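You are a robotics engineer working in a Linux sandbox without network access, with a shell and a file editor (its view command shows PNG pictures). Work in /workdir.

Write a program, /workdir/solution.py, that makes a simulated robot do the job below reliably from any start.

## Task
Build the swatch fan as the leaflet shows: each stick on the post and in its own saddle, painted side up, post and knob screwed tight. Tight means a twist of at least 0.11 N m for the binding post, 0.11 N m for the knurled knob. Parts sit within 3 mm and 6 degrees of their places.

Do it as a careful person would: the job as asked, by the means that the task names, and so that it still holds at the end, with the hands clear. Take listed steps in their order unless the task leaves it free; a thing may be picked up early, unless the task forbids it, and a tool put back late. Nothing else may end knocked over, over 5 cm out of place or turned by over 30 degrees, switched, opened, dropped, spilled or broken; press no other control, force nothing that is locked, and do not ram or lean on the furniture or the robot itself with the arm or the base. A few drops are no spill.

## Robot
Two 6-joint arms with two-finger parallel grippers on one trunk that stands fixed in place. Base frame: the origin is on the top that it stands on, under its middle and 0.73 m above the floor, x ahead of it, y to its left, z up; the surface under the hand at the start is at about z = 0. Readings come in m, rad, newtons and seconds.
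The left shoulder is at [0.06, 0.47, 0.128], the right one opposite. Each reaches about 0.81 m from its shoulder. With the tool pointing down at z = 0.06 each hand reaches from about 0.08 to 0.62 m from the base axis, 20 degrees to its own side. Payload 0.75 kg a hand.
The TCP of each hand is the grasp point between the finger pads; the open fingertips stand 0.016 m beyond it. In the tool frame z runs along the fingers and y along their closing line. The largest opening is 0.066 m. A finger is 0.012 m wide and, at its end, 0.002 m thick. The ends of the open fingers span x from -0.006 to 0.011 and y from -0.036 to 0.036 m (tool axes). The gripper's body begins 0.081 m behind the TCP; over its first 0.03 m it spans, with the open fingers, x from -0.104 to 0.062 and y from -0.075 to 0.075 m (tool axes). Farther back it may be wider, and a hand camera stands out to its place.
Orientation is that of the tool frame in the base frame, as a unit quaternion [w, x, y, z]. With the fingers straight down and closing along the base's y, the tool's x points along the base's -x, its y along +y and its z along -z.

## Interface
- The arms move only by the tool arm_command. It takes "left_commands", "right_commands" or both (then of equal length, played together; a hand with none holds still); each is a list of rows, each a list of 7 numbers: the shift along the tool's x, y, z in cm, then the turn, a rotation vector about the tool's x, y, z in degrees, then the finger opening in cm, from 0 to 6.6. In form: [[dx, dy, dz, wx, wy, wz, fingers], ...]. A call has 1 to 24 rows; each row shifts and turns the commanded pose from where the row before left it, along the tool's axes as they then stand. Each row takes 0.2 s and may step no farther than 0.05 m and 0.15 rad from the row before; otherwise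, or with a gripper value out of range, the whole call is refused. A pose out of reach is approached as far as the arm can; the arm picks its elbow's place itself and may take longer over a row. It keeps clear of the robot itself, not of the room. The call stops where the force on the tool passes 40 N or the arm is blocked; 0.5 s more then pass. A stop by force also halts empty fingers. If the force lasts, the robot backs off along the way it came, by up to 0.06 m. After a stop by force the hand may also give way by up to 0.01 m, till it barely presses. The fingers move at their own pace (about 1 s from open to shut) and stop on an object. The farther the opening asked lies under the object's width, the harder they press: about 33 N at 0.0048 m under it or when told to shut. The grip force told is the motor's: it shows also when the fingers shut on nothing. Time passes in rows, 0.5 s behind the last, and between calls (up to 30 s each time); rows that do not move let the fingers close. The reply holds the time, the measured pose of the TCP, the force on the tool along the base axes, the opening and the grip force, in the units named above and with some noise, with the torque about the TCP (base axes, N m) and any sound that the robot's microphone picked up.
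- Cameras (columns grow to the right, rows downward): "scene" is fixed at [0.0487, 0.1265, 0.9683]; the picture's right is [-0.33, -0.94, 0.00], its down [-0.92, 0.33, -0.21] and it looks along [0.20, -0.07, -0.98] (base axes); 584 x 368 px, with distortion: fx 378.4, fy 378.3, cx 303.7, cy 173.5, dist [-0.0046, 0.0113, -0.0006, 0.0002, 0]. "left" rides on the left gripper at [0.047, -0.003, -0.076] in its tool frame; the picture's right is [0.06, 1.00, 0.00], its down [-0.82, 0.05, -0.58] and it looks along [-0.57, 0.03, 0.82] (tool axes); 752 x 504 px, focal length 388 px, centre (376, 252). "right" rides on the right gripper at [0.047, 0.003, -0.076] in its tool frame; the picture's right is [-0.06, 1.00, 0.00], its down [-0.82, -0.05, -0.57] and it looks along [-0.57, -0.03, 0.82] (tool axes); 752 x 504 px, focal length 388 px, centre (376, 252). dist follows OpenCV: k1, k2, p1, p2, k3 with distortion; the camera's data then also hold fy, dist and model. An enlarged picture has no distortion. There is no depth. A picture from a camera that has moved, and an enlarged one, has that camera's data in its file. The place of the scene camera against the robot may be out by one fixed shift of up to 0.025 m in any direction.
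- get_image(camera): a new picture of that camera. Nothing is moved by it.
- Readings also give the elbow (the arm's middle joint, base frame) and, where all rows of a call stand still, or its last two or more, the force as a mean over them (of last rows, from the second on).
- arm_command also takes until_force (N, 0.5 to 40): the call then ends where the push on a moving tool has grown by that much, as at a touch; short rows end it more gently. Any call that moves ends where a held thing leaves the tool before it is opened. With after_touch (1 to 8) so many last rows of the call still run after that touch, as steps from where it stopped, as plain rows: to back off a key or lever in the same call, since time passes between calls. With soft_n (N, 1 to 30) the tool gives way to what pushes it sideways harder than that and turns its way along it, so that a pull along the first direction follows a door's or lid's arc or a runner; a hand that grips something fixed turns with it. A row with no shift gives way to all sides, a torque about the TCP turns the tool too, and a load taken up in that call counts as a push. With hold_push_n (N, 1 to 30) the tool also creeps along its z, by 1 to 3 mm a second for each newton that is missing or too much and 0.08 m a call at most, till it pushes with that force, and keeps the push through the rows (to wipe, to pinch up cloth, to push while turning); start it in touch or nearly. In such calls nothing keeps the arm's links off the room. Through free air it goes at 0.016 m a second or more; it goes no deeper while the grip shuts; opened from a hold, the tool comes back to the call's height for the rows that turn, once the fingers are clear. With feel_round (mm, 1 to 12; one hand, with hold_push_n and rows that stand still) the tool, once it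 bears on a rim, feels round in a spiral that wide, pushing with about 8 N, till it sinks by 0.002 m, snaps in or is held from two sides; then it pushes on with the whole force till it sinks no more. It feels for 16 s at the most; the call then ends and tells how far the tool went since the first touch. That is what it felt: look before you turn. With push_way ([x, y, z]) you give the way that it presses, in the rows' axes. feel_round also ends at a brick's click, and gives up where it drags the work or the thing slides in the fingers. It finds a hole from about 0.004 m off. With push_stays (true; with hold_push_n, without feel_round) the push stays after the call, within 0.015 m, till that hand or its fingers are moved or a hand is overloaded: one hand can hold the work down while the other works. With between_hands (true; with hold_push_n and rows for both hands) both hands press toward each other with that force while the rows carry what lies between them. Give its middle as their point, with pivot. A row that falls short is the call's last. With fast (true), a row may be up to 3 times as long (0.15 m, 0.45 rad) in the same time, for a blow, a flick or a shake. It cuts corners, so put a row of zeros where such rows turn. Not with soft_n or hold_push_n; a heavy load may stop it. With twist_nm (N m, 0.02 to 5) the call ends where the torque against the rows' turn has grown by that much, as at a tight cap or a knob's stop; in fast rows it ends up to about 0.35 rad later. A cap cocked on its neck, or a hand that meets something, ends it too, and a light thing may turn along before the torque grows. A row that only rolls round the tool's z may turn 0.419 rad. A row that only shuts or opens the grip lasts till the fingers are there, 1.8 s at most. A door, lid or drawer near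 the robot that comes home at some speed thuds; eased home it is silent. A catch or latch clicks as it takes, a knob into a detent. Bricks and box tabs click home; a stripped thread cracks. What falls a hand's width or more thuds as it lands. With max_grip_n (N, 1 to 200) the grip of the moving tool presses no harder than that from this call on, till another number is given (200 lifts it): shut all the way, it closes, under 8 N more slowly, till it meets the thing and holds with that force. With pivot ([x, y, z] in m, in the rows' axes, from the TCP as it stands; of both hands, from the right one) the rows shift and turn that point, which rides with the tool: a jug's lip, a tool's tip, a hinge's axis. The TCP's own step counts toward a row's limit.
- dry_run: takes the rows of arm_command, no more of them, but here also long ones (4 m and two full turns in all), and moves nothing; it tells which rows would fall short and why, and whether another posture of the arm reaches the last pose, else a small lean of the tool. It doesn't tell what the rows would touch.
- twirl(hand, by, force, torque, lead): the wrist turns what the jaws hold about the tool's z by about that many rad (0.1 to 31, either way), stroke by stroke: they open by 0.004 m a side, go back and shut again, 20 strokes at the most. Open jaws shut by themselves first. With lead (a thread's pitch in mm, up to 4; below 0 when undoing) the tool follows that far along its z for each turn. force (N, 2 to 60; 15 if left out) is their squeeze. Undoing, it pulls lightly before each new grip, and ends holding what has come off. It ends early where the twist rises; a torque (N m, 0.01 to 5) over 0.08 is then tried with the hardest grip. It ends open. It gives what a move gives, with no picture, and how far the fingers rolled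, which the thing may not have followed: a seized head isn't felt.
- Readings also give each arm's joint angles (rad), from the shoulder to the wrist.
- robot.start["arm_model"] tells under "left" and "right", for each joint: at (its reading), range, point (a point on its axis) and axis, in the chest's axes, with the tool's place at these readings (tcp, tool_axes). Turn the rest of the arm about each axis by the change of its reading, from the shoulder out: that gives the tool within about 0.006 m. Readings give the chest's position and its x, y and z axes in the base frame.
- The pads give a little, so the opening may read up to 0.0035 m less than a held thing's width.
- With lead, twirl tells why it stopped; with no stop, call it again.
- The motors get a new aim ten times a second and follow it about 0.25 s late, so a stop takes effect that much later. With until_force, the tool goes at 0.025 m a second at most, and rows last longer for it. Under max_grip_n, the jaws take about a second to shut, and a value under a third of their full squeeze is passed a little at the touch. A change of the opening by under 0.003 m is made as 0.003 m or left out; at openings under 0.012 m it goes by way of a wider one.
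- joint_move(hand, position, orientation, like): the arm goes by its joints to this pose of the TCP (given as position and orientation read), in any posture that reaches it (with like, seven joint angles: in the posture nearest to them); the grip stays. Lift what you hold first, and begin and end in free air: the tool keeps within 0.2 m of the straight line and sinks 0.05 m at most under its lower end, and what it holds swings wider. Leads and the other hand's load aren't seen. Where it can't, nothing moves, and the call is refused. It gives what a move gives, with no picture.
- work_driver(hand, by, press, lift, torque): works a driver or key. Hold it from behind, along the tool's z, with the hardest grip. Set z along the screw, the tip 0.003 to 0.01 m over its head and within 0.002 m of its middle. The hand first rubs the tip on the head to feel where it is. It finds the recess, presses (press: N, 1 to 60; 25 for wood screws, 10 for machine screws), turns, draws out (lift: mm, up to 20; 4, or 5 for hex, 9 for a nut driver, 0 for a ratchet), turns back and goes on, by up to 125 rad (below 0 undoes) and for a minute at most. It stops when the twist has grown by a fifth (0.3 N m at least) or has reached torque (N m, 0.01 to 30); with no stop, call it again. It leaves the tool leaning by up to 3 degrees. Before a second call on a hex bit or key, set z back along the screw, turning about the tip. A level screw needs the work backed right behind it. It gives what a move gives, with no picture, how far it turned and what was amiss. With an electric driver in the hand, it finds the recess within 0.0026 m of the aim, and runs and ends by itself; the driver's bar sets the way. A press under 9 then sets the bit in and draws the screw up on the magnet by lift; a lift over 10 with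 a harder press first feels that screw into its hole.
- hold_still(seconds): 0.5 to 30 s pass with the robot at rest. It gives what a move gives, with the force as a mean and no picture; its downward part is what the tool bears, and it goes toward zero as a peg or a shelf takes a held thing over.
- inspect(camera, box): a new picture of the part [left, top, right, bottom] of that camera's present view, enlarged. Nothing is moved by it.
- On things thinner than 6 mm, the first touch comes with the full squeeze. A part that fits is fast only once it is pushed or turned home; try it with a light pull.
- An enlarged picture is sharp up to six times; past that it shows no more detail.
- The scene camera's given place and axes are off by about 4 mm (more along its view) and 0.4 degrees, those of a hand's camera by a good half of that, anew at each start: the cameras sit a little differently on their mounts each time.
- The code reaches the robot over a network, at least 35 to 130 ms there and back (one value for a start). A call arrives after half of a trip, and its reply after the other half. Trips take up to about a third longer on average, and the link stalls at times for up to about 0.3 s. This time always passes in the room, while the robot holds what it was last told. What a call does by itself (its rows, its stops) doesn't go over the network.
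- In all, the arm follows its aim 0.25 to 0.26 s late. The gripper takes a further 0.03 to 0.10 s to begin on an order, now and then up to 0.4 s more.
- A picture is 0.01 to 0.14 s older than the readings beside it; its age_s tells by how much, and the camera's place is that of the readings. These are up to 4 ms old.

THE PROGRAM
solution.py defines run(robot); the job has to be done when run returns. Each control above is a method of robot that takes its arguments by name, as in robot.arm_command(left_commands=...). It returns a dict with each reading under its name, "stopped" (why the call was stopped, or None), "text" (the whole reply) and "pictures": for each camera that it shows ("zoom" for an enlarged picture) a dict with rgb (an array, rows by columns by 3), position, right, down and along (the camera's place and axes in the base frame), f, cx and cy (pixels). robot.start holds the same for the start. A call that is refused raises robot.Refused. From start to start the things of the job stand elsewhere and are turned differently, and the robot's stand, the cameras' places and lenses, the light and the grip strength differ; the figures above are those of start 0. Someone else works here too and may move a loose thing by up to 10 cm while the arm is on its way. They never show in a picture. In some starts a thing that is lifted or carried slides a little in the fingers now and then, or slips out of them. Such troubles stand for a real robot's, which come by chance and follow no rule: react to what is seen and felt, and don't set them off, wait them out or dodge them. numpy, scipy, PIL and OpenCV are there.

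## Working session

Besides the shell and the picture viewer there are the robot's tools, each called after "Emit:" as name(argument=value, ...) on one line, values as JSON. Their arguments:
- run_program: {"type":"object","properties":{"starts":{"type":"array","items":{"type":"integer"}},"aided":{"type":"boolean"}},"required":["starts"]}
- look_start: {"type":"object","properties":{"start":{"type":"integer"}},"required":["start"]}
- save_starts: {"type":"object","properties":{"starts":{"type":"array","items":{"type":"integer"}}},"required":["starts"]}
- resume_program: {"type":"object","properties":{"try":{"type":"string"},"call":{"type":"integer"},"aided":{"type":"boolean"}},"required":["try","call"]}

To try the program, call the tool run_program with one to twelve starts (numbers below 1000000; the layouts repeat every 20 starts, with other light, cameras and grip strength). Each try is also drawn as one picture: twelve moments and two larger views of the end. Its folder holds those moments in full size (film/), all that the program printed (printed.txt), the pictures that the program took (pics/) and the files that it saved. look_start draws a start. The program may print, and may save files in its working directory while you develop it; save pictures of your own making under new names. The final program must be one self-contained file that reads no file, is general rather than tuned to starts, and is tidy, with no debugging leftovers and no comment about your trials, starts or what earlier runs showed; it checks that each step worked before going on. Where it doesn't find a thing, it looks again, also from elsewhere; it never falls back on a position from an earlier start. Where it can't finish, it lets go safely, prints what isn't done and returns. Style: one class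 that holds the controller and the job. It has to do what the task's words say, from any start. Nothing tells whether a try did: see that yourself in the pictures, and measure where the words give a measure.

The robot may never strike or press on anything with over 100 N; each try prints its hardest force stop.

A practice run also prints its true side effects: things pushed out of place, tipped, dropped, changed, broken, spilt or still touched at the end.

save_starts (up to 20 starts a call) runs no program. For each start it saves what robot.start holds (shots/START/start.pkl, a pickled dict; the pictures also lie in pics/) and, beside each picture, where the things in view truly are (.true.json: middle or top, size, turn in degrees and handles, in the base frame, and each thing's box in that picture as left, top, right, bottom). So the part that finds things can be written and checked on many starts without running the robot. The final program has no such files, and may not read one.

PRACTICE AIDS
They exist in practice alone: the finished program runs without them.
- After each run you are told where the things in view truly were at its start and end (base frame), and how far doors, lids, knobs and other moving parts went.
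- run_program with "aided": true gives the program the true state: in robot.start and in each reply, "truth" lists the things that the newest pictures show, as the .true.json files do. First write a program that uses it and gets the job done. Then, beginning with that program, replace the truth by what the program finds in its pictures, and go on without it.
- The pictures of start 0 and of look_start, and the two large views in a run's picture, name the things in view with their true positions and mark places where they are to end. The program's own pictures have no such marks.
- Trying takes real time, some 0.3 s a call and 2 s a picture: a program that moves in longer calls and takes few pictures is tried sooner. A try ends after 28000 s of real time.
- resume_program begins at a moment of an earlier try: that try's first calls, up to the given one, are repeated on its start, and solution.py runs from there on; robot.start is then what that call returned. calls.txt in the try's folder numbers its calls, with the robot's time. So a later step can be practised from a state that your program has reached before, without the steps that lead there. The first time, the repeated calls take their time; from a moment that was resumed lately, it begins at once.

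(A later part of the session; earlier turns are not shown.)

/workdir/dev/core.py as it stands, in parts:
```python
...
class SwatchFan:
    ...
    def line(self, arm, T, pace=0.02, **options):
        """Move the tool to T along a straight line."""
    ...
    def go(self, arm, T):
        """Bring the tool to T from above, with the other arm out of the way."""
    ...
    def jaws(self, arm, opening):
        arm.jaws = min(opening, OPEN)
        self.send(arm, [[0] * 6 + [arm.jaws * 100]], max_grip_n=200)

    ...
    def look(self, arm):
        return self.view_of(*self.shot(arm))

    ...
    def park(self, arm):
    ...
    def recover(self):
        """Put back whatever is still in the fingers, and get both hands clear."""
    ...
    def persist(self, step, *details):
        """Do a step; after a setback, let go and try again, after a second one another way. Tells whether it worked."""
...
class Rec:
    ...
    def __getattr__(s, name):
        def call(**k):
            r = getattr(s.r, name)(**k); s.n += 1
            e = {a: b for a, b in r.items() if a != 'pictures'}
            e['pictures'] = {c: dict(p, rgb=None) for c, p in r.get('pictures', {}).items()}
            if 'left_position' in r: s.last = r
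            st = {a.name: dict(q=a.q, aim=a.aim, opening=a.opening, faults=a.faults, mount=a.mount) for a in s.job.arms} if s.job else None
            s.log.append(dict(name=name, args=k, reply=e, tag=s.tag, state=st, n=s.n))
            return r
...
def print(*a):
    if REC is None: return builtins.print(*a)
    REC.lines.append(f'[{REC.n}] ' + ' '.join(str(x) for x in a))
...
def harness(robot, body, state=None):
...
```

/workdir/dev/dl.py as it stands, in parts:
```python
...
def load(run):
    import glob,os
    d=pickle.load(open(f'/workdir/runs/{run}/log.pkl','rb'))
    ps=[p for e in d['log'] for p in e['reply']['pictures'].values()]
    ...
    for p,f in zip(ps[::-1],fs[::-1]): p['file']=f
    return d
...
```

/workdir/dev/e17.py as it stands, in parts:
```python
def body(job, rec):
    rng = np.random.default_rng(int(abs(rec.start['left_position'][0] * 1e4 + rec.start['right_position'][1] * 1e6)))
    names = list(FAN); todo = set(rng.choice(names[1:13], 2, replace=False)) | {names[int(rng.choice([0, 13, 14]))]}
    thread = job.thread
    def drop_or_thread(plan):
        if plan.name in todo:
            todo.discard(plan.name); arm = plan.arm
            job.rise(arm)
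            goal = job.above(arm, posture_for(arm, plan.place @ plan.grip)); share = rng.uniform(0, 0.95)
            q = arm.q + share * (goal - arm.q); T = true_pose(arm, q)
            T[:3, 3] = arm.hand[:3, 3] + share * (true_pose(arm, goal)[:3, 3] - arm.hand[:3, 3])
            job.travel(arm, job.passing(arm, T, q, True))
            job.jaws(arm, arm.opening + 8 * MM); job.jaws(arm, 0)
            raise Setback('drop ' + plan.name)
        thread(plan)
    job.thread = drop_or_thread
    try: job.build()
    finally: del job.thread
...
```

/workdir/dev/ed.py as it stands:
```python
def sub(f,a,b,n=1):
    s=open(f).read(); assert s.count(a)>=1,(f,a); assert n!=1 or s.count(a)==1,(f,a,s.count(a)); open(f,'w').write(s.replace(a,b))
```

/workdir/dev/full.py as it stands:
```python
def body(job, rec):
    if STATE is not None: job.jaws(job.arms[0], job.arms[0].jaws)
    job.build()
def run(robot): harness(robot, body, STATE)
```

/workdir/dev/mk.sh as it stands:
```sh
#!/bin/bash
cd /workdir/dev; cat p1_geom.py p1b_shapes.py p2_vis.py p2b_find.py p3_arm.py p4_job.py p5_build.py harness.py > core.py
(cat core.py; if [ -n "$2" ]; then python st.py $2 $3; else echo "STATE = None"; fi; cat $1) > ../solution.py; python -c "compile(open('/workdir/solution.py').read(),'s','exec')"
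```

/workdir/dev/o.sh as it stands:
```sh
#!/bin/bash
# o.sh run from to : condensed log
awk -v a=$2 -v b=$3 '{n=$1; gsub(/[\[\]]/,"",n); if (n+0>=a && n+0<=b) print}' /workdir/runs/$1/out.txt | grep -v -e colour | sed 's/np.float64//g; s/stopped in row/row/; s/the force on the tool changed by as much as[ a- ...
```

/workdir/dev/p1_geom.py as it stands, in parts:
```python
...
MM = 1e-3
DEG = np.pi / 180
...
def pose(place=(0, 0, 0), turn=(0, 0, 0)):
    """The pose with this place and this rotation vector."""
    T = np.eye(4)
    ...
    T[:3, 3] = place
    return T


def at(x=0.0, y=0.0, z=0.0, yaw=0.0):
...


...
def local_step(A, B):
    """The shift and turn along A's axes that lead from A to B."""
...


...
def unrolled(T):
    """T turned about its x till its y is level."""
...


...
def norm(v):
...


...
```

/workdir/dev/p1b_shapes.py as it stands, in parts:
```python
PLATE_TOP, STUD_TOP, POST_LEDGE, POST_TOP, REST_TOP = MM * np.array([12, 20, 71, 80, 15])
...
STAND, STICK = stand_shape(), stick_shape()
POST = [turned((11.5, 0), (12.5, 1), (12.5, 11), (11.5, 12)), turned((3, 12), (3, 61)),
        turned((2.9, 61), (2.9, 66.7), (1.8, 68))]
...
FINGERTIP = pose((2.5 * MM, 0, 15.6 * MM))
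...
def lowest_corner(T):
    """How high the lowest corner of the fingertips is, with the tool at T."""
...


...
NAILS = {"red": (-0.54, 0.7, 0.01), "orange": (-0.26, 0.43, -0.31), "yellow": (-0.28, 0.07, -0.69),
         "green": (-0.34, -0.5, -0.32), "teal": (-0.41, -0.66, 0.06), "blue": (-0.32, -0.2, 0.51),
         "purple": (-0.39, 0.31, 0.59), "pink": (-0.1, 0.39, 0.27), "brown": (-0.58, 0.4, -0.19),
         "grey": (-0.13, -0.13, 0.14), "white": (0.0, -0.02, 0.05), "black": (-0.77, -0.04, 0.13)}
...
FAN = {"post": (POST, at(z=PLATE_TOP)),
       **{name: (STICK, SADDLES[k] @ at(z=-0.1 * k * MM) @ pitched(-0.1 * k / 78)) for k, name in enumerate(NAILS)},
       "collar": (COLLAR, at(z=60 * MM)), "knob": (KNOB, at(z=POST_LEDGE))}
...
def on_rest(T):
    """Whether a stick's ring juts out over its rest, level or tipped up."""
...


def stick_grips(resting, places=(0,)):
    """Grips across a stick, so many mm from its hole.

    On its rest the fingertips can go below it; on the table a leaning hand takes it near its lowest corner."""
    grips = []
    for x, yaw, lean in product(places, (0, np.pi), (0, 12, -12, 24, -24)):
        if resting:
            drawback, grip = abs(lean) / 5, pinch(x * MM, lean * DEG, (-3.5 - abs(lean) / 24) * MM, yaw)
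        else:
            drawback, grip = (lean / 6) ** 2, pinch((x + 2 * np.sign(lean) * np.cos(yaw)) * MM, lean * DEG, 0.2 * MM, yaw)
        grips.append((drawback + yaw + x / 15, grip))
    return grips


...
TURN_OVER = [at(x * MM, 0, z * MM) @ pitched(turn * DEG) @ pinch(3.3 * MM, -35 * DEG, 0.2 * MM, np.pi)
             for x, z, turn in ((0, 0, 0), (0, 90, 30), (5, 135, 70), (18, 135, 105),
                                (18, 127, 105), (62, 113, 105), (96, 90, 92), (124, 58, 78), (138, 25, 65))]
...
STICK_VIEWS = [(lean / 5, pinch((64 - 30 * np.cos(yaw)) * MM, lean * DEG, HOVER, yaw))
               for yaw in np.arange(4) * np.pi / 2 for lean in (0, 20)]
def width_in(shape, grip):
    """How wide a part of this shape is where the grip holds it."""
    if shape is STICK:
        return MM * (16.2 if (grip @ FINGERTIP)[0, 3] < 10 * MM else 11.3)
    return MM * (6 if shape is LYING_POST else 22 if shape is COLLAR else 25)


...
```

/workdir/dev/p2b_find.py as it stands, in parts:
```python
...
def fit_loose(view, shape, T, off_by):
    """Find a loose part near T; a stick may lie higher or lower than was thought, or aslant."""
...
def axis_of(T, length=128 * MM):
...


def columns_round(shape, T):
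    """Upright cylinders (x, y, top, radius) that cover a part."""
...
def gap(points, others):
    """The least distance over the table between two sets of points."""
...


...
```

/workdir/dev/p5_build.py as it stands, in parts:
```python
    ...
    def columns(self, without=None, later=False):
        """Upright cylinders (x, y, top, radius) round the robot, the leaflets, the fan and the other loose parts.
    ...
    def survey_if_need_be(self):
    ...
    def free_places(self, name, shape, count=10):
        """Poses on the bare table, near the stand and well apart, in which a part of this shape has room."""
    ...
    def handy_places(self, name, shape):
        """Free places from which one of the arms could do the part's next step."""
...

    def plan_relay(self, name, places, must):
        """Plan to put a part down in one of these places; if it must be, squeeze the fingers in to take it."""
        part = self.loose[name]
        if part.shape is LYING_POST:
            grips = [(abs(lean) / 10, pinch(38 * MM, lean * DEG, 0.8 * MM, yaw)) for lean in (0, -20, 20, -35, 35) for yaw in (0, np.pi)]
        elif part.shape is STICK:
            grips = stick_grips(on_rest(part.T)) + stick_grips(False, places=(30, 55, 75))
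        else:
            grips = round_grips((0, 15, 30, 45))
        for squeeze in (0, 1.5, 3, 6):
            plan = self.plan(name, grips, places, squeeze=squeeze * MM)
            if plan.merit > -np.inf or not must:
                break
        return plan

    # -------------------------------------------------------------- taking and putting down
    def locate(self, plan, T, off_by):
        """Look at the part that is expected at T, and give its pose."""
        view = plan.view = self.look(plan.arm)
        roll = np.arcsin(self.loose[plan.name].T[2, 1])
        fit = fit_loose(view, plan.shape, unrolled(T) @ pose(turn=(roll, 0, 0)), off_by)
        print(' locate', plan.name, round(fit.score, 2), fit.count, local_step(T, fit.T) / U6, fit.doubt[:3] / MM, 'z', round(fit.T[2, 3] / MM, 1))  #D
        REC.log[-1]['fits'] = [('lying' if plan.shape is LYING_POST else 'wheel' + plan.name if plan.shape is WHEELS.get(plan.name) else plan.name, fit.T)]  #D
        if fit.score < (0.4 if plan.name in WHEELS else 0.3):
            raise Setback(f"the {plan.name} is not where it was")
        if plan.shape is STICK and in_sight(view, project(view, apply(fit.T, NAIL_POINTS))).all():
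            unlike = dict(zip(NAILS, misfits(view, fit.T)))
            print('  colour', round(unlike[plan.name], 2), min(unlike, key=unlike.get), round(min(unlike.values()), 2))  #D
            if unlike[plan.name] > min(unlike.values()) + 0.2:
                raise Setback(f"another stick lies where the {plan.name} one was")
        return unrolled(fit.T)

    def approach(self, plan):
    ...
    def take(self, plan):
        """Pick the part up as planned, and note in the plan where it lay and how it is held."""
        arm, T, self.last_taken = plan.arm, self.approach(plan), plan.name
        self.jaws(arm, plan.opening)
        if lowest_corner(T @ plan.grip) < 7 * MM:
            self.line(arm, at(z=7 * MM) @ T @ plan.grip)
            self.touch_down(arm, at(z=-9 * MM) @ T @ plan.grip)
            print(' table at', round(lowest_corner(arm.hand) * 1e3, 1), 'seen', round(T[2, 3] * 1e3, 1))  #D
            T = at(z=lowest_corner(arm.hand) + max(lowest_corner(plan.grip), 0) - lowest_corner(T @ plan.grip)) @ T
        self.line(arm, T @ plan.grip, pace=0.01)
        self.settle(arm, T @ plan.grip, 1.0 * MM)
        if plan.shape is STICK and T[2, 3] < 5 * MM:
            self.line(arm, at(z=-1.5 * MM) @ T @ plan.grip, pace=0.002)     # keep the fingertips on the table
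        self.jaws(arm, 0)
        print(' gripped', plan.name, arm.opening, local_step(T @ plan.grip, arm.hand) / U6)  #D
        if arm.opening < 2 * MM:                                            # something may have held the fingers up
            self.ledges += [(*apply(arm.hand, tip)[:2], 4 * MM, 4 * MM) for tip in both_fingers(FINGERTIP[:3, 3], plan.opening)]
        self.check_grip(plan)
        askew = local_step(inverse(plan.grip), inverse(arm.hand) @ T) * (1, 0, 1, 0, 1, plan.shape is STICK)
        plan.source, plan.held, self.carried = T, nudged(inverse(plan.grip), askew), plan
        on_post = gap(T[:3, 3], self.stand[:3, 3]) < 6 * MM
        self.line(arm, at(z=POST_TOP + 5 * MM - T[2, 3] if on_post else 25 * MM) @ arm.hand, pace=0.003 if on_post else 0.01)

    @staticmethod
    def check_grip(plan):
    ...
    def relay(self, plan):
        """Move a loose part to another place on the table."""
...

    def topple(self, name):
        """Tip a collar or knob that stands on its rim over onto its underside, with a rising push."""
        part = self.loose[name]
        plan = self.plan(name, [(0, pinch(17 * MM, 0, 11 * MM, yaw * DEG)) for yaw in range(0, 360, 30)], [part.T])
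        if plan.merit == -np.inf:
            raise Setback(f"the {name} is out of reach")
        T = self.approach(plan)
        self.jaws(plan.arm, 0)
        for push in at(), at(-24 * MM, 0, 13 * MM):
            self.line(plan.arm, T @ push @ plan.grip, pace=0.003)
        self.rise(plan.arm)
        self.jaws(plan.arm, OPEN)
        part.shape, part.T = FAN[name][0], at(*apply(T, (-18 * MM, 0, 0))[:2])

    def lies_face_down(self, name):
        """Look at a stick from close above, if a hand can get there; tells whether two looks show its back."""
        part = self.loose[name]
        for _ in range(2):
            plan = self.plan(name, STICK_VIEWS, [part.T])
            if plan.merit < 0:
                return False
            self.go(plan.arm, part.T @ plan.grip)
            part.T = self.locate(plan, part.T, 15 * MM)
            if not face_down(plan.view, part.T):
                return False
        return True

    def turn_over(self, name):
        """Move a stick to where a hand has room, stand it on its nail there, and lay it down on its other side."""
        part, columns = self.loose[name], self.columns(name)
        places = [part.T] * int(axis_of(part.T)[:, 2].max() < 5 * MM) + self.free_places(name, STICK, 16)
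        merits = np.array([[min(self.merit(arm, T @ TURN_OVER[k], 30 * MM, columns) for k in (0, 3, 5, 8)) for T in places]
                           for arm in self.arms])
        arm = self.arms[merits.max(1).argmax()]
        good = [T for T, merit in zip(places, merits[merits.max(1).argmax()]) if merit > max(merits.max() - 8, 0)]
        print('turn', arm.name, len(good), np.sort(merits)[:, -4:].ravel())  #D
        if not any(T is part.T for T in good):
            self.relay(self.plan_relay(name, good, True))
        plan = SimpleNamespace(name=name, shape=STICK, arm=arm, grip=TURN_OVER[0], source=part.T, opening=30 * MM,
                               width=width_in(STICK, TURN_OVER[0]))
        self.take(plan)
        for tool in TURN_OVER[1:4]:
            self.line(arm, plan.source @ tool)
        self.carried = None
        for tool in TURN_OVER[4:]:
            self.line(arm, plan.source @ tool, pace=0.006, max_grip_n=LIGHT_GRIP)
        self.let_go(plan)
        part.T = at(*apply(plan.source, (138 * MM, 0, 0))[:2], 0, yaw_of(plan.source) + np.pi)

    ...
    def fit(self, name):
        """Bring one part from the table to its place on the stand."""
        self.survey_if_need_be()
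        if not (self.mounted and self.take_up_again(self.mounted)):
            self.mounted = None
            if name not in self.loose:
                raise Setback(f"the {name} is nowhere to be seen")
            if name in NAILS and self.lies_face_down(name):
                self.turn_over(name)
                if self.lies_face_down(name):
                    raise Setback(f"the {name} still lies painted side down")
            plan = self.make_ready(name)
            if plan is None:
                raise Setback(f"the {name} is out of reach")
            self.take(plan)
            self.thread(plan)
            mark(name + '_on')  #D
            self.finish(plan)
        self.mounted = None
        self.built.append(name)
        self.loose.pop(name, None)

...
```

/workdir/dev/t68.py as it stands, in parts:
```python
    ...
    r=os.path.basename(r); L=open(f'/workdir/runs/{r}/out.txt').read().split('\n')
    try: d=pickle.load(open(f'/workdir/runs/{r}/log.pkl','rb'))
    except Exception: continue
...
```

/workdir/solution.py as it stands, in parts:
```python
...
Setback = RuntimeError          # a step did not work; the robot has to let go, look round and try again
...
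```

```bash
cd /workdir/dev; python - <<'E'
from ed import sub
f='p5_build.py'
sub(f,'''        view = plan.view = self.look(plan.arm)
        roll = np.arcsin(self.loose[plan.name].T[2, 1])
        fit = fit_loose(view, plan.shape, unrolled(T) @ pose(turn=(roll, 0, 0)), off_by)
''','''        view = plan.view = self.look(plan.arm)
        part = self.loose[plan.name]
        fit = fit_loose(view, plan.shape, part.T if plan.shape is STICK else T, off_by)
''')
sub(f,'''        return unrolled(fit.T)
''','''        part.T = fit.T
        return unrolled(fit.T)
''')
sub(f,'''            self.go(plan.arm, part.T @ plan.grip)
            part.T = self.locate(plan, part.T, 15 * MM)
''','''            self.go(plan.arm, plan.source @ plan.grip)
            self.locate(plan, plan.source, 15 * MM)
''')
sub(f,'plan = self.plan(name, STICK_VIEWS, [part.T])','plan = self.plan(name, STICK_VIEWS, [unrolled(part.T)])')
# 3, 4 relay grips and fallback
sub(f,'''    def plan_relay(self, name, places, must):
        """Plan to put a part down in one of these places; if it must be, squeeze the fingers in to take it."""''','''    def plan_relay(self, name, places, must):
        """Plan to put a part down in one of these places; if it must be, anywhere, and squeezing the fingers in."""''')
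sub(f,'''            grips = stick_grips(on_rest(part.T)) + stick_grips(False, places=(30, 55, 75))
''','''            grips = stick_grips(on_rest(part.T)) + stick_grips(False, (30, 55, 75, 109))
            if aslant(part.T):
                grips = [(drawback + 10, grip) for drawback, grip in grips] + stick_grips(True, (0, 30, 55, 75, 109), 36)
''')
sub(f,'''        for squeeze in (0, 1.5, 3, 6):
            plan = self.plan(name, grips, places, squeeze=squeeze * MM)
            if plan.merit > -np.inf or not must:
                break
        return plan
''','''        for squeeze, anywhere in product((0, 1.5, 3, 6), (False, True)):
            plan = self.plan(name, grips, self.free_places(name, part.shape, 16) if anywhere else places, squeeze=squeeze * MM)
            if plan.merit > -np.inf or not must:
                break
        return plan
''')
g='p1b_shapes.py'
sub(g,'''def stick_grips(resting, places=(0,)):''','''def aslant(T):
    """Whether a stick leans on something."""
    return abs(T[2, 0]) > 10 * DEG


def stick_grips(resting, places=(0,), most_lean=24):''')
sub(g,'''product(places, (0, np.pi), (0, 12, -12, 24, -24)):''','''product(places, (0, np.pi), sorted(range(-most_lean, most_lean + 1, 12), key=abs)):''')
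sub(g,'''        return MM * (16.2 if (grip @ FINGERTIP)[0, 3] < 10 * MM else 11.3)''','''        return MM * (11.3 if 10 * MM < (grip @ FINGERTIP)[0, 3] < 90 * MM else 16.5)''')
sub(f,'''        part, columns = self.loose[name], self.columns(name)
        places = [part.T] * int(axis_of(part.T)[:, 2].max() < 5 * MM) + self.free_places(name, STICK, 16)
        merits = np.array([[min(self.merit(arm, T @ TURN_OVER[k], 30 * MM, columns) for k in (0, 3, 5, 8)) for T in places]
                           for arm in self.arms])
        arm = self.arms[merits.max(1).argmax()]
        good = [T for T, merit in zip(places, merits[merits.max(1).argmax()]) if merit > max(merits.max() - 8, 0)]
        print('turn', arm.name, len(good), np.sort(merits)[:, -4:].ravel())  #D
        if not any(T is part.T for T in good):
            self.relay(self.plan_relay(name, good, True))
''','''        part, columns = self.loose[name], self.columns(name)

        def merit(arm, T):
            return min(self.merit(arm, T @ TURN_OVER[k], 30 * MM, columns) for k in (0, 3, 5, 8))

        places = [part.T] * int(axis_of(part.T)[:, 2].max() < 5 * MM) + self.free_places(name, STICK, 16)
        merits = np.array([[merit(arm, T) for T in places] for arm in self.arms])
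        arm = self.arms[merits.max(1).argmax()]
        good = [T for T, merit in zip(places, merits[merits.max(1).argmax()]) if merit > max(merits.max() - 8, 0)]
        print('turn', arm.name, len(good), np.sort(merits)[:, -4:].ravel())  #D
        for _ in range(2):
            if not any(norm(local_step(T, part.T) * (1, 1, 1, 0.1, 0.1, 0.1)) < 10 * MM for T in good):
                self.relay(self.plan_relay(name, good, True))
''')
sub(f,'''            if name in NAILS and self.lies_face_down(name):
''','''            if name in NAILS and aslant(self.loose[name].T):
                self.relay(self.plan_relay(name, self.handy_places(name, STICK), True))
            if name in NAILS and self.lies_face_down(name):
''')
# 5 slide out from under the fan
sub(f,'''        self.line(arm, at(z=POST_TOP + 5 * MM - T[2, 3] if on_post else 25 * MM) @ arm.hand, pace=0.003 if on_post else 0.01)
''','''        if on_post:
            self.line(arm, at(z=POST_TOP + 5 * MM - T[2, 3]) @ arm.hand, pace=0.003)
            return
        way_out = self.way_out(plan.shape, T)
        for lift in (at(z=10 * MM), at(*way_out), at(z=15 * MM)) if way_out.any() else (at(z=25 * MM),):
            self.line(arm, lift @ arm.hand, pace=0.01)

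    def way_out(self, shape, T):
        """The shift over the table that brings a part out from under the sticks of the fan."""
        own = np.array(columns_round(shape, T))
        roof = [point for name in self.built[1:] for point in axis_of(self.stand @ FAN[name][1])
                if point[2] > own[:, 2].max() + 8 * MM]
        outwards = own[:, :2].mean(0) - self.stand[:2, 3]
        shifts = np.arange(0, 0.08, 0.005)[:, None] * outwards / norm(outwards)
        return next((shift for shift in shifts if not roof or gap(own[:, :2] + shift, roof) > 18 * MM), shifts[0])
''')
sub(f,'''        if plan.shape is STICK and T[2, 3] < 5 * MM:
            self.line(arm, at(z=-1.5 * MM) @ T @ plan.grip, pace=0.002)     # keep the fingertips on the table
''','''        on_post = gap(T[:3, 3], self.stand[:3, 3]) < 6 * MM
        if plan.shape is STICK and lowest_corner(plan.grip) > 0 and not on_post:
            self.line(arm, at(z=-1.5 * MM) @ T @ plan.grip, pace=0.002)     # keep the fingertips on what it lies on
''')
sub(f,'''        on_post = gap(T[:3, 3], self.stand[:3, 3]) < 6 * MM
        if on_post:
            self.line(arm, at(z=POST''','''        if on_post:
            self.line(arm, at(z=POST''')
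E
sed -n 186,232p p5_build.py; for r in 501 510 512 515 518 519 505 502; do python - <<E
import pickle
d=pickle.load(open('/workdir/runs/045_start$r/log.pkl','rb'))
print($r,[(k,v[0]) for k,v in d['marks'].items() if 'fail' in k])
E
done
```

```text
        self.line(plan.arm, at(z=20 * MM) @ T @ plan.grip)
        return self.locate(plan, T, 3 * MM)

    def take(self, plan):
        """Pick the part up as planned, and note in the plan where it lay and how it is held."""
        arm, T, self.last_taken = plan.arm, self.approach(plan), plan.name
        self.jaws(arm, plan.opening)
        if lowest_corner(T @ plan.grip) < 7 * MM:
            self.line(arm, at(z=7 * MM) @ T @ plan.grip)
            self.touch_down(arm, at(z=-9 * MM) @ T @ plan.grip)
            print(' table at', round(lowest_corner(arm.hand) * 1e3, 1), 'seen', round(T[2, 3] * 1e3, 1))  #D
            T = at(z=lowest_corner(arm.hand) + max(lowest_corner(plan.grip), 0) - lowest_corner(T @ plan.grip)) @ T
        self.line(arm, T @ plan.grip, pace=0.01)
        self.settle(arm, T @ plan.grip, 1.0 * MM)
        on_post = gap(T[:3, 3], self.stand[:3, 3]) < 6 * MM
        if plan.shape is STICK and lowest_corner(plan.grip) > 0 and not on_post:
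            self.line(arm, at(z=-1.5 * MM) @ T @ plan.grip, pace=0.002)     # keep the fingertips on what it lies on
        self.jaws(arm, 0)
        print(' gripped', plan.name, arm.opening, local_step(T @ plan.grip, arm.hand) / U6)  #D
        if arm.opening < 2 * MM:                                            # something may have held the fingers up
            self.ledges += [(*apply(arm.hand, tip)[:2], 4 * MM, 4 * MM) for tip in both_fingers(FINGERTIP[:3, 3], plan.opening)]
        self.check_grip(plan)
        askew = local_step(inverse(plan.grip), inverse(arm.hand) @ T) * (1, 0, 1, 0, 1, plan.shape is STICK)
        plan.source, plan.held, self.carried = T, nudged(inverse(plan.grip), askew), plan
        if on_post:
            self.line(arm, at(z=POST_TOP + 5 * MM - T[2, 3]) @ arm.hand, pace=0.003)
            return
        way_out = self.way_out(plan.shape, T)
        for lift in (at(z=10 * MM), at(*way_out), at(z=15 * MM)) if way_out.any() else (at(z=25 * MM),):
            self.line(arm, lift @ arm.hand, pace=0.01)

    def way_out(self, shape, T):
        """The shift over the table that brings a part out from under the sticks of the fan."""
        own = np.array(columns_round(shape, T))
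        roof = [point for name in self.built[1:] for point in axis_of(self.stand @ FAN[name][1])
                if point[2] > own[:, 2].max() + 8 * MM]
        outwards = own[:, :2].mean(0) - self.stand[:2, 3]
        shifts = np.arange(0, 0.08, 0.005)[:, None] * outwards / norm(outwards)
        return next((shift for shift in shifts if not roof or gap(own[:, :2] + shift, roof) > 18 * MM), shifts[0])

    @staticmethod
    def check_grip(plan):
        if not -4 * MM < plan.arm.opening - plan.width < 2 * MM:
            raise Setback(f"the {plan.name} is not between the fingers")

    def let_go(self, plan):
        self.jaws(plan.arm, plan.opening)
501 [('green_fail0', 439), ('blue_fail0', 601), ('blue_fail1', 661), ('blue_fail2', 723), ('blue_fail3', 785), ('blue_fail4', 849), ('blue_fail5', 909)]
510 [('red_fail0', 292), ('blue_fail0', 551), ('blue_fail1', 599), ('blue_fail2', 649), ('blue_fail3', 699), ('blue_fail4', 749), ('blue_fail5', 801)]
512 [('teal_fail0', 399), ('teal_fail1', 450), ('teal_fail2', 502), ('teal_fail3', 554), ('teal_fail4', 604), ('teal_fail5', 656)]
515 [('clear_the_way_fail0', 299), ('teal_fail0', 558), ('blue_fail0', 671), ('purple_fail0', 813), ('knob_fail0', 1257), ('knob_fail1', 1306), ('knob_fail2', 1358), ('knob_fail3', 1410), ('knob_fail4', 1460), ('knob_fail5', 1510)]
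518 [('red_fail0', 287), ('yellow_fail0', 456), ('yellow_fail1', 506), ('yellow_fail2', 556), ('yellow_fail3', 606), ('yellow_fail4', 654), ('yellow_fail5', 704)]
519 [('post_fail0', 113), ('blue_fail0', 592), ('blue_fail1', 653), ('blue_fail2', 715), ('blue_fail3', 777), ('blue_fail4', 839), ('blue_fail5', 902)]
505 [('orange_fail0', 329), ('orange_fail1', 401), ('orange_fail2', 477), ('orange_fail3', 561), ('yellow_fail0', 669), ('knob_fail0', 1184)]
502 [('green_fail0', 408), ('green_fail1', 458), ('green_fail2', 510), ('green_fail3', 562), ('blue_fail0', 746), ('blue_fail1', 796), ('blue_fail2', 846), ('blue_fail3', 898), ('blue_fail4', 950), ('blue_fail5', 1000)]
```

```bash
cd /workdir/dev; cat > mkm.py <<'E'
"""mkm.py exp.py run:mark ... -> solution.py with several states, chosen by the hands' places"""
import sys,pickle,zlib,base64,subprocess
subprocess.run(['./mk.sh','full.py'])
S=[]
for a in sys.argv[2:]:
    r,m=a.split(':'); d=pickle.load(open(f'/workdir/runs/{r}/log.pkl','rb')); n,s=d['marks'][m]
    st=pickle.loads(s); n0=d['state'].get('calls0',0)
    e=[e for e in d['log'][:n-n0] if 'left_position' in e['reply']][-1]['reply']
    S.append((e['left_position']+e['right_position'],base64.b64encode(zlib.compress(s)).decode())); print(r,n)
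open('../solution.py','w').write(open('core.py').read()+'STATES = '+repr(S)+'\nSTATE = 1\n'+open(sys.argv[1]).read()+'''
def run(robot):
    p = np.r_[robot.start['left_position'], robot.start['right_position']]
    harness(robot, body, min(STATES, key=lambda s: norm(p - s[0]))[1])
''')
E
cat > one.py <<'E'
def body(job, rec):
    job.jaws(job.arms[0], job.arms[0].jaws)
    job.recover()
    for name in [n for n in FAN if n not in job.built][:2]:
        if not job.persist(job.fit, name): break
    for arm in job.arms: job.park(arm)
E
python mkm.py one.py 045_start501:blue_fail0 045_start510:blue_fail0 045_start512:teal_fail0 045_start515:knob_fail0 045_start518:yellow_fail0 045_start519:blue_fail0 045_start505:orange_fail0; ls /workdir/runs | tail -3; python -c "compile(open('/workdir/solution.py').read(),'s','exec')"
```

```text
045_start501 601
045_start510 551
045_start512 399
045_start515 1257
045_start518 456
045_start519 592
045_start505 329
cal7
cal8
cal9
```

Emit:
resume_program(try="045_start501", call=601, aided=true)

```text
start 501: the program ran to its end; ended at 1143 s after 209 calls; force stops 0; side effects: none; picture: runs/046_start501/film.png
truly, at the start (base frame, m): swatch stick middle [0.235, -0.278, 0.018], turned -89.0 degrees; swatch stick middle [0.245, 0.166, 0.018], turned 73.0 degrees; swatch stick middle [0.34, -0.277, 0.018], turned -89.0 degrees; swatch stick middle [0.144, 0.195, 0.018], turned 73.0 degrees; swatch stick middle [0.163, -0.278, 0.018], turned -91.0 degrees; swatch stick middle [0.278, 0.157, 0.018], turned 74.0 degrees; swatch stick middle [0.268, -0.277, 0.018], turned -91.0 degrees; swatch stick middle [0.177, 0.186, 0.018], turned 74.0 degrees; swatch stick middle [0.199, -0.278, 0.018], turned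 -90.0 degrees; swatch stick middle [0.31, 0.148, 0.018], turned 75.0 degrees; swatch stick middle [0.209, 0.176, 0.018], turned 75.0 degrees; swatch stick middle [0.304, -0.277, 0.018], turned -90.0 degrees; spacer collar middle [0.093, -0.017, 0.005], turned 171.0 degrees; binding post middle [0.143, -0.064, 0.008], turned 117.0 degrees; knurled knob middle [0.141, -0.152, 0.007], turned -3.0 degrees; header sign middle [0.405, -0.445, 0.064], turned -90.0 degrees
truly, at the end (base frame, m): swatch stick middle [0.258, 0.024, 0.027], turned 76.0 degrees; swatch stick middle [0.272, 0.019, 0.03], turned 62.0 degrees; swatch stick middle [0.284, 0.01, 0.033], turned 48.0 degrees; swatch stick middle [0.294, 0.0, 0.036], turned 34.0 degrees; swatch stick middle [0.3, -0.013, 0.039], turned 20.0 degrees; swatch stick middle [0.303, -0.028, 0.042], turned 6.0 degrees; swatch stick middle [0.303, -0.042, 0.045], turned -8.0 degrees; swatch stick middle [0.177, 0.186, 0.018], turned 74.0 degrees; swatch stick middle [0.199, -0.278, 0.018], turned -90.0 degrees; swatch stick middle [0.097, 0.086, 0.003], turned -60.0 degrees; swatch stick middle [0.209, 0.176, 0.018], turned 75.0 degrees; swatch stick middle [0.304, -0.277, 0.018], turned -90.0 degrees; spacer collar middle [0.093, -0.017, 0.005], turned 171.0 degrees; binding post middle [0.244, -0.034, 0.046], turned -131.0 degrees; knurled knob middle [0.141, -0.152, 0.007], turned -3.0 degrees; open polish bottle middle [0.269, -0.45, 0.033], turned -78.0 degrees
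built 8 ['red', 'orange', 'yellow', 'green', 'teal', 'blue', 'purple', 'pink', 'brown', 'grey', 'white', 'black'] [] calls 209 cpu 33 MB 357
```

Emit:
resume_program(try="045_start510", call=551, aided=true)

```text
start 510: the program ran to its end; ended at 1584 s after 375 calls; force stops 0; side effects: none; picture: runs/047_start510/film.png
truly, at the start (base frame, m): swatch stick middle [0.268, -0.253, 0.018], turned -90.0 degrees; swatch stick middle [0.31, 0.215, 0.018], turned 80.0 degrees; swatch stick middle [0.373, -0.255, 0.018], turned -90.0 degrees; swatch stick middle [0.206, 0.232, 0.018], turned 80.0 degrees; swatch stick middle [0.196, -0.251, 0.018], turned -92.0 degrees; swatch stick middle [0.343, 0.209, 0.018], turned 81.0 degrees; swatch stick middle [0.301, -0.253, 0.018], turned -92.0 degrees; swatch stick middle [0.24, 0.226, 0.018], turned 81.0 degrees; swatch stick middle [0.232, -0.252, 0.018], turned -91.0 degrees; swatch stick middle [0.377, 0.204, 0.018], turned 82.0 degrees; swatch stick middle [0.273, 0.221, 0.018], turned 82.0 degrees; swatch stick middle [0.337, -0.254, 0.018], turned -91.0 degrees; spacer collar middle [0.227, 0.093, 0.005], turned 21.0 degrees; binding post middle [0.101, -0.003, 0.008], turned 125.0 degrees; knurled knob middle [0.31, 0.089, 0.007], turned 101.0 degrees; stick rest middle [0.291, 0.216, 0.008], turned -99.0 degrees
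truly, at the end (base frame, m): swatch stick middle [0.26, 0.026, 0.027], turned 74.0 degrees; swatch stick middle [0.273, 0.021, 0.03], turned 61.0 degrees; swatch stick middle [0.285, 0.012, 0.033], turned 45.0 degrees; swatch stick middle [0.294, 0.001, 0.036], turned 32.0 degrees; swatch stick middle [0.3, -0.013, 0.039], turned 18.0 degrees; swatch stick middle [0.329, 0.07, 0.023], turned 40.0 degrees; swatch stick middle [0.301, -0.253, 0.018], turned -92.0 degrees; swatch stick middle [0.24, 0.226, 0.018], turned 81.0 degrees; swatch stick middle [0.232, -0.252, 0.018], turned -91.0 degrees; swatch stick middle [0.377, 0.204, 0.018], turned 82.0 degrees; swatch stick middle [0.273, 0.221, 0.018], turned 82.0 degrees; swatch stick middle [0.337, -0.254, 0.018], turned -91.0 degrees; spacer collar middle [0.227, 0.093, 0.005], turned 21.0 degrees; binding post middle [0.243, -0.031, 0.046], turned -6.0 degrees; knurled knob middle [0.125, -0.076, 0.007], turned 161.0 degrees; open polish bottle middle [0.269, -0.45, 0.033], turned -78.0 degrees
built 6 ['red', 'orange', 'yellow', 'green', 'teal', 'blue', 'purple', 'pink', 'brown', 'grey', 'white', 'black'] ['[65] the blue is not between the fingers', '[122] another stick lies where the blue one was', '[182] the blue is not between the fingers', '[249] the blue is not between the fingers', '[308] the blue is not where it was', '[367] another stick lies where the blue one was'] calls 375 cpu 217 MB 367
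```

Emit:
resume_program(try="045_start512", call=399, aided=true)

```text
start 512: the program ran to its end; ended at 1185 s after 330 calls; force stops 0; side effects: none; picture: runs/048_start512/film.png
truly, at the start (base frame, m): swatch stick middle [0.197, -0.243, 0.018], turned -85.0 degrees; swatch stick middle [0.215, 0.164, 0.018], turned 103.0 degrees; swatch stick middle [0.302, -0.235, 0.018], turned -85.0 degrees; swatch stick middle [0.113, 0.138, 0.018], turned 103.0 degrees; swatch stick middle [0.126, -0.248, 0.018], turned -87.0 degrees; swatch stick middle [0.247, 0.172, 0.018], turned 104.0 degrees; swatch stick middle [0.23, -0.24, 0.018], turned -87.0 degrees; swatch stick middle [0.146, 0.146, 0.018], turned 104.0 degrees; swatch stick middle [0.161, -0.245, 0.018], turned -86.0 degrees; swatch stick middle [0.28, 0.181, 0.018], turned 105.0 degrees; swatch stick middle [0.179, 0.154, 0.018], turned 105.0 degrees; swatch stick middle [0.266, -0.238, 0.018], turned -86.0 degrees; spacer collar middle [0.149, -0.069, 0.005], turned -164.0 degrees; binding post middle [0.169, 0.271, 0.009], turned -10.0 degrees; knurled knob middle [0.403, -0.011, 0.007], turned -80.0 degrees; header sign middle [0.405, -0.445, 0.064], turned -90.0 degrees
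truly, at the end (base frame, m): swatch stick middle [0.259, 0.025, 0.027], turned 75.0 degrees; swatch stick middle [0.273, 0.019, 0.03], turned 61.0 degrees; swatch stick middle [0.285, 0.012, 0.033], turned 48.0 degrees; swatch stick middle [0.295, 0.0, 0.036], turned 34.0 degrees; swatch stick middle [0.289, -0.051, 0.039], turned 7.0 degrees; swatch stick middle [0.247, 0.172, 0.018], turned 104.0 degrees; swatch stick middle [0.23, -0.24, 0.018], turned -87.0 degrees; swatch stick middle [0.146, 0.146, 0.018], turned 104.0 degrees; swatch stick middle [0.161, -0.245, 0.018], turned -86.0 degrees; swatch stick middle [0.28, 0.181, 0.018], turned 105.0 degrees; swatch stick middle [0.179, 0.154, 0.018], turned 105.0 degrees; swatch stick middle [0.266, -0.238, 0.018], turned -86.0 degrees; spacer collar middle [0.149, -0.069, 0.005], turned -164.0 degrees; binding post middle [0.244, -0.033, 0.046], turned 118.0 degrees; knurled knob middle [0.403, -0.011, 0.007], turned -80.0 degrees; open polish bottle middle [0.269, -0.45, 0.033], turned -78.0 degrees
built 5 ['red', 'orange', 'yellow', 'green', 'teal', 'blue', 'purple', 'pink', 'brown', 'grey', 'white', 'black'] ['[62] the teal is not between the fingers', '[114] the teal is nowhere to be seen', '[166] the teal is nowhere to be seen', '[218] the teal is nowhere to be seen', '[270] the teal is nowhere to be seen', '[322] the teal is nowhere to be seen'] calls 330 cpu 157 MB 366
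```

Emit:
resume_program(try="045_start518", call=456, aided=true)

```text
start 518: the program ran to its end; ended at 1166 s after 303 calls; force stops 0; side effects: none; picture: runs/049_start518/film.png
truly, at the start (base frame, m): swatch stick middle [0.347, -0.135, 0.018], turned -78.0 degrees; swatch stick middle [0.24, 0.26, 0.018], turned 84.0 degrees; swatch stick middle [0.45, -0.115, 0.018], turned -78.0 degrees; swatch stick middle [0.135, 0.27, 0.018], turned 84.0 degrees; swatch stick middle [0.277, -0.148, 0.018], turned -80.0 degrees; swatch stick middle [0.274, 0.257, 0.018], turned 85.0 degrees; swatch stick middle [0.38, -0.129, 0.018], turned -80.0 degrees; swatch stick middle [0.169, 0.267, 0.018], turned 85.0 degrees; swatch stick middle [0.312, -0.141, 0.018], turned -79.0 degrees; swatch stick middle [0.307, 0.254, 0.018], turned 86.0 degrees; swatch stick middle [0.203, 0.264, 0.018], turned 86.0 degrees; swatch stick middle [0.415, -0.122, 0.018], turned -79.0 degrees; spacer collar middle [0.386, 0.063, 0.005], turned 34.0 degrees; binding post middle [0.451, 0.215, 0.009], turned -125.0 degrees; knurled knob middle [0.099, 0.029, 0.007], turned 21.0 degrees; stick rest middle [0.363, -0.13, 0.008], turned -79.0 degrees
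truly, at the end (base frame, m): swatch stick middle [0.257, 0.126, 0.027], turned 74.0 degrees; swatch stick middle [0.272, 0.121, 0.03], turned 61.0 degrees; swatch stick middle [0.283, 0.112, 0.033], turned 46.0 degrees; swatch stick middle [0.292, 0.101, 0.036], turned 33.0 degrees; swatch stick middle [0.277, -0.149, 0.018], turned -80.0 degrees; swatch stick middle [0.156, -0.008, 0.003], turned -81.0 degrees; swatch stick middle [0.379, -0.129, 0.018], turned -80.0 degrees; swatch stick middle [0.169, 0.267, 0.018], turned 85.0 degrees; swatch stick middle [0.312, -0.142, 0.018], turned -79.0 degrees; swatch stick middle [0.307, 0.254, 0.018], turned 86.0 degrees; swatch stick middle [0.203, 0.264, 0.018], turned 86.0 degrees; swatch stick middle [0.415, -0.122, 0.018], turned -79.0 degrees; spacer collar middle [0.373, 0.178, 0.005], turned 26.0 degrees; binding post middle [0.242, 0.068, 0.046], turned -143.0 degrees; knurled knob middle [0.099, 0.029, 0.007], turned 21.0 degrees; open polish bottle middle [0.269, -0.35, 0.033], turned -78.0 degrees
built 5 ['red', 'orange', 'yellow', 'green', 'teal', 'blue', 'purple', 'pink', 'brown', 'grey', 'white', 'black'] ['[98] a part has slipped out of the fingers', '[170] a part has slipped out of the fingers'] calls 303 cpu 70 MB 357
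```

```bash
cd /workdir/dev; ./o.sh 047_start510 0 260 170 | grep -v -e "^\[[0-9]*\] stock" | head -70; echo; ./o.sh 048_start512 0 120 170 | grep -v stock | head -40; cat sf.py; ls /workdir/runs/047_start510/pics | sed -n 18,32p
```

```text
[49] lean blue 0.45 [325.37 75.5 23.02] [40. 17. 18.] 0.04
[49] lean blue 0.45 [325.33 75.5 23.06] [40. 17. 17.] 0.04
[49] lean blue 0.45 [325.17 75.47 23.24] [40. 17. 16.] 0.04
[49] lean blue 0.44 [325.05 75.55 23.51] [40. 17. 17.] 0.04
[49] plan blue ('left', (33.9), 'lean', 0, 'place', array([144., 103., 0.]), -80, 'from', 40)
[55] locate blue 0.64 215 [ 9.06 -1.94 -6.6 5.83 4.99 -0.55] [2.07 0.46 3.07] z 29.8
[57] locate blue 0.56 254 [-0.59 0.32 4.15 5.73 -0.01 0.11] [1.91 0.3 1.48] z 33.9
[60] stop: row 9 (left hand): force[-2.4, 2.1, -0.3] [-0.05, -0.06, 0.03] []
[62] stop: row 7 (left hand): force[-3.7, 3.2, -0.5] [-0.08, -0.09, -0.01] []
[63] table at 2.7 seen 33.9
[65] gripped blue 0.002 [-0.63 -0.74 -1.42 0.11 -0.08 -0.05]
[65] Setback: the blue is not between the fingers
[116] lean blue 0.51 [327.36 72.18 21.9 ] [42. 12. 48.] 0.1
[116] lean blue 0.51 [327.52 73.76 24.79] [41. 16. 46.] 0.11
[116] lean blue 0.51 [327.42 73.26 24.28] [40. 16. 46.] 0.11
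[116] lean blue 0.51 [326.97 73.74 26.16] [41. 15. 46.] 0.12
[116] plan blue ('left', (33.9), 'lean', 0, 'place', array([161., 148., 0.]), -100, 'from', 42)
[122] locate blue 0.4 192 [ -2.21 -1.6 -1.91 0.2 -11.61 -1.96] [1.58 0.42 3.14] z 31.2
[122] Setback: another stick lies where the blue one was
[171] lean blue 0.46 [328.44 71. 19.66] [43. 11. 47.] 0.1
[171] lean blue 0.46 [328.39 71.15 20. ] [43. 11. 46.] 0.09
[171] lean blue 0.46 [328.59 70.89 19.2 ] [43. 11. 46.] 0.09
[171] lean blue 0.46 [328.45 70.94 19.51] [43. 11. 46.] 0.1
[171] plan blue ('left', (29.3), 'lean', 0, 'place', array([166., -23., 0.]), -80, 'from', -137)
[177] locate blue 0.43 218 [ -2.47 0.47 1.57 0.22 -10.65 -2.39] [2.9 0.29 2.34] z 31.4
[179] locate blue 0.35 190 [ 0.12 0.16 1.54 -0. -0. -0.55] [2.35 0.29 2.06] z 32.9
[182] gripped blue 0.0 [ 0.46 -0.32 1.02 0.21 -0.03 -0.1 ]
[182] Setback: the blue is not between the fingers
[233] lean blue 0.52 [327.59 71.11 22.7 ] [43. 12. 48.] 0.1
[233] lean blue 0.51 [327.37 73.57 25.47] [44. 10. 48.] 0.1
[233] lean blue 0.52 [326.95 72.82 24.99] [44. 10. 49.] 0.11
[233] lean blue 0.51 [327.03 71.76 23.92] [44. 11. 48.] 0.11
[233] plan blue ('left', (28.9), 'lean', 12, 'place', array([144., 103., 0.]), -80, 'from', 43)
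[239] locate blue 0.54 93 [ 12.36 6.64 -36.6 83.6 -9.69 3.04] [1.47 4.62 0.94] z -5.0
[241] locate blue 0.41 139 [ 1.16 -2.6 0.79 85.77 -0.34 1.14] [2.49 4.6 0.77] z -4.2
[244] stop: row 5 (left hand): force[-1.1, -0.3, 1.6] [0.01, 0.03, 0.0] []
[246] stop: row 11 (left hand): force[0.6, -0.5, 1.6] [-0.04, 0.07, -0.03] []
[247] table at 1.9 seen -4.2
[249] gripped blue 0.004 [-0.14 -0.46 -0.04 0.17 0.02 -0.08]
[249] Setback: the blue is not between the fingers

[52] lean teal 0.55 [286.14 -49.33 37.28] [ 8. -17. -26.] 0.04
[52] lean teal 0.54 [286.02 -49.4 37.55] [ 8. -18. -25.] 0.03
[52] lean teal 0.54 [286. -49.33 37.29] [ 8. -19. -24.] 0.04
[52] lean teal 0.54 [285.98 -49.36 37.51] [ 8. -18. -25.] 0.04
[52] plan teal ('right', (21.5), 'lean', 0, 'place', array([ 378., -235., 0.]), 60, 'from', 8)
[57] locate teal 0.65 54 [ -2.7 -2.96 -5.65 -36.52 -3.47 -0.96] [0.36 3.12 3.65] z 11.4
[59] locate teal 0.6 94 [ 0.27 3.12 -1.82 -36.59 -0.49 -1.51] [0.53 1.26 1.01] z 9.8
[62] gripped teal 0.0043 [ 0.09 0.35 0.36 -0.1 0.03 0.12]
[62] Setback: the teal is not between the fingers
[114] Setback: the teal is nowhere to be seen
# sf.py run cols scale ns|- [box]: pictures with their fits drawn
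from dl import *
d=load(sys.argv[1]); ns=sys.argv[4].split(',') if len(sys.argv)>4 and sys.argv[4]!='-' else None
box=eval(sys.argv[5]) if len(sys.argv)>5 else (0,0,752,504); ims=[]
for v in views(d,ns=ns and [e['n'] for e in d['log'] if str(e['n']) in ns or e['tag'] in ns]):
    if ns is None or str(v.n) in ns or v.e['tag'] in ns:
        items=[((STAND+[s for n in k for s in placed(*FAN[n])]) if isinstance(k,list) else WHEELS[k[5:]] if k.startswith('wheel') else LYING_POST if k=='lying' else FAN[k][0],T) for k,T in v.e.get('fits',[])]
        sc=max(1,int(float(sys.argv[3]))); im=draw(v,items,sc,0.8)[box[1]*sc:box[3]*sc,box[0]*sc:box[2]*sc].copy(); cv2.putText(im,f"{v.n} {v.e['tag']}",(4,22),0,.7,(255,0,0),2); ims.append(im)
mont(ims,int(sys.argv[2]),min(1,float(sys.argv[3])))
627_left.png
629_left.json
629_left.png
633_right.json
633_right.png
635_right.json
635_right.png
637_right.json
637_right.png
639_right.json
639_right.png
642_right.json
642_right.png
644_right.json
644_right.png
```

```bash
cd /workdir/dev; python sf.py 047_start510 2 0.9 55,57,122,239; cp /workdir/tmp/m.png /workdir/tmp/a.png; python sf.py 048_start512 2 0.9 57,59
```

```text
(no output)
```

View /workdir/tmp/a.png

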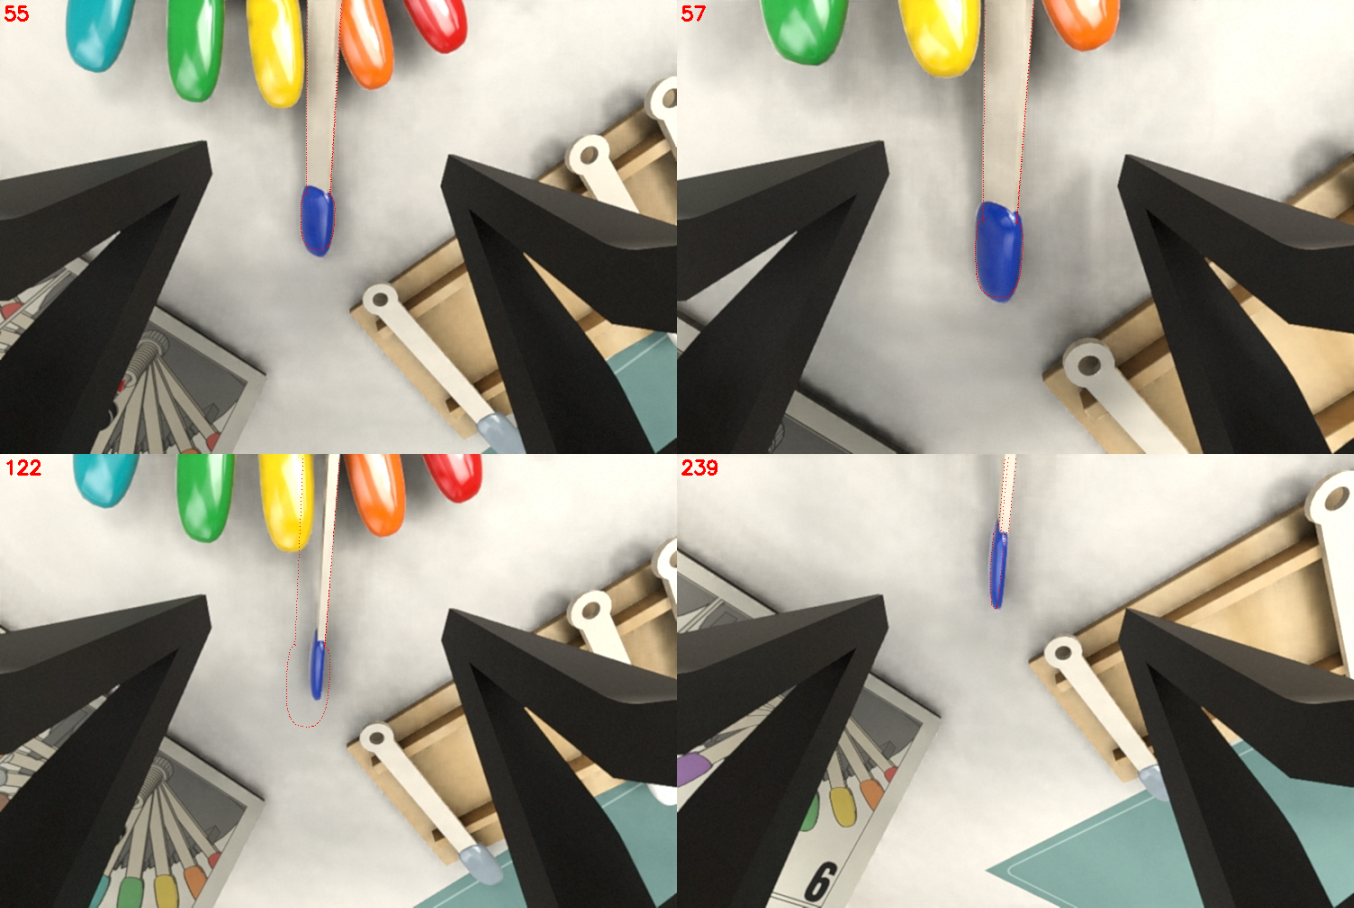

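View /workdir/tmp/m.png

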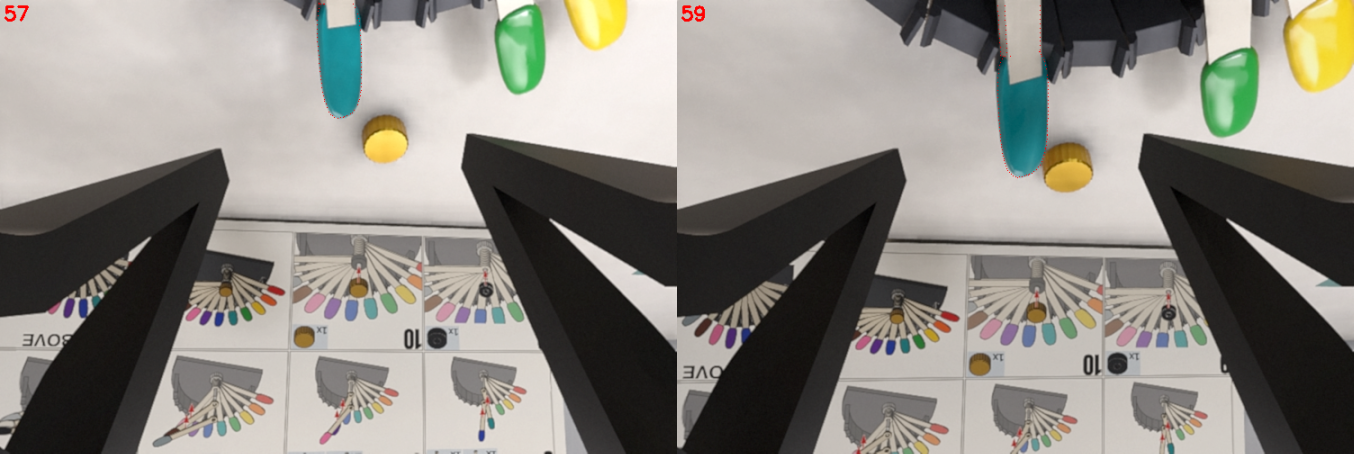

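```bash
cd /workdir/dev; python - <<'E'
from ed import sub
f='p5_build.py'; g='p1b_shapes.py'
sub(g,"    return abs(T[2, 0]) > 10 * DEG","    return T[2, 2] < np.cos(12 * DEG)")
sub(f,'''                self.relay(self.plan_relay(name, self.handy_places(name, STICK), True))
''','''                self.lay_flat(name)
''')
sub(f,'''    def topple(self, name):''','''    def lay_flat(self, name):
        """Move a leaning stick to the bare table and find it again.

        It may roll onto its edge in the fingers, so it is let go at a slant, from which it falls flat either way."""
        plan = self.plan_relay(name, [T @ pose(turn=(20 * DEG, 0, 0)) for T in self.free_places(name, STICK)], True)
        plan.width, self.must_survey = None, True
        self.relay(plan)
        self.survey_if_need_be()
        if name not in self.loose or aslant(self.loose[name].T):
            raise Setback(f"the {name} does not lie flat")

    def topple(self, name):''')
sub(f,"        if not -4 * MM < plan.arm.opening - plan.width < 2 * MM:","        if plan.width and not -4 * MM < plan.arm.opening - plan.width < 2 * MM:")
sub(f,'''        if arm.opening < 2 * MM:
            raise Setback(f"the {plan.name} has slipped out")''','''        if plan.width and arm.opening < 2 * MM:
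            raise Setback(f"the {plan.name} has slipped out")''')
E
python mkm.py one.py 045_start510:blue_fail0 045_start512:teal_fail0 045_start515:knob_fail0 045_start519:blue_fail0 045_start505:orange_fail0; python -c "compile(open('/workdir/solution.py').read(),'s','exec')"
```

```text
045_start510 551
045_start512 399
045_start515 1257
045_start519 592
045_start505 329
```

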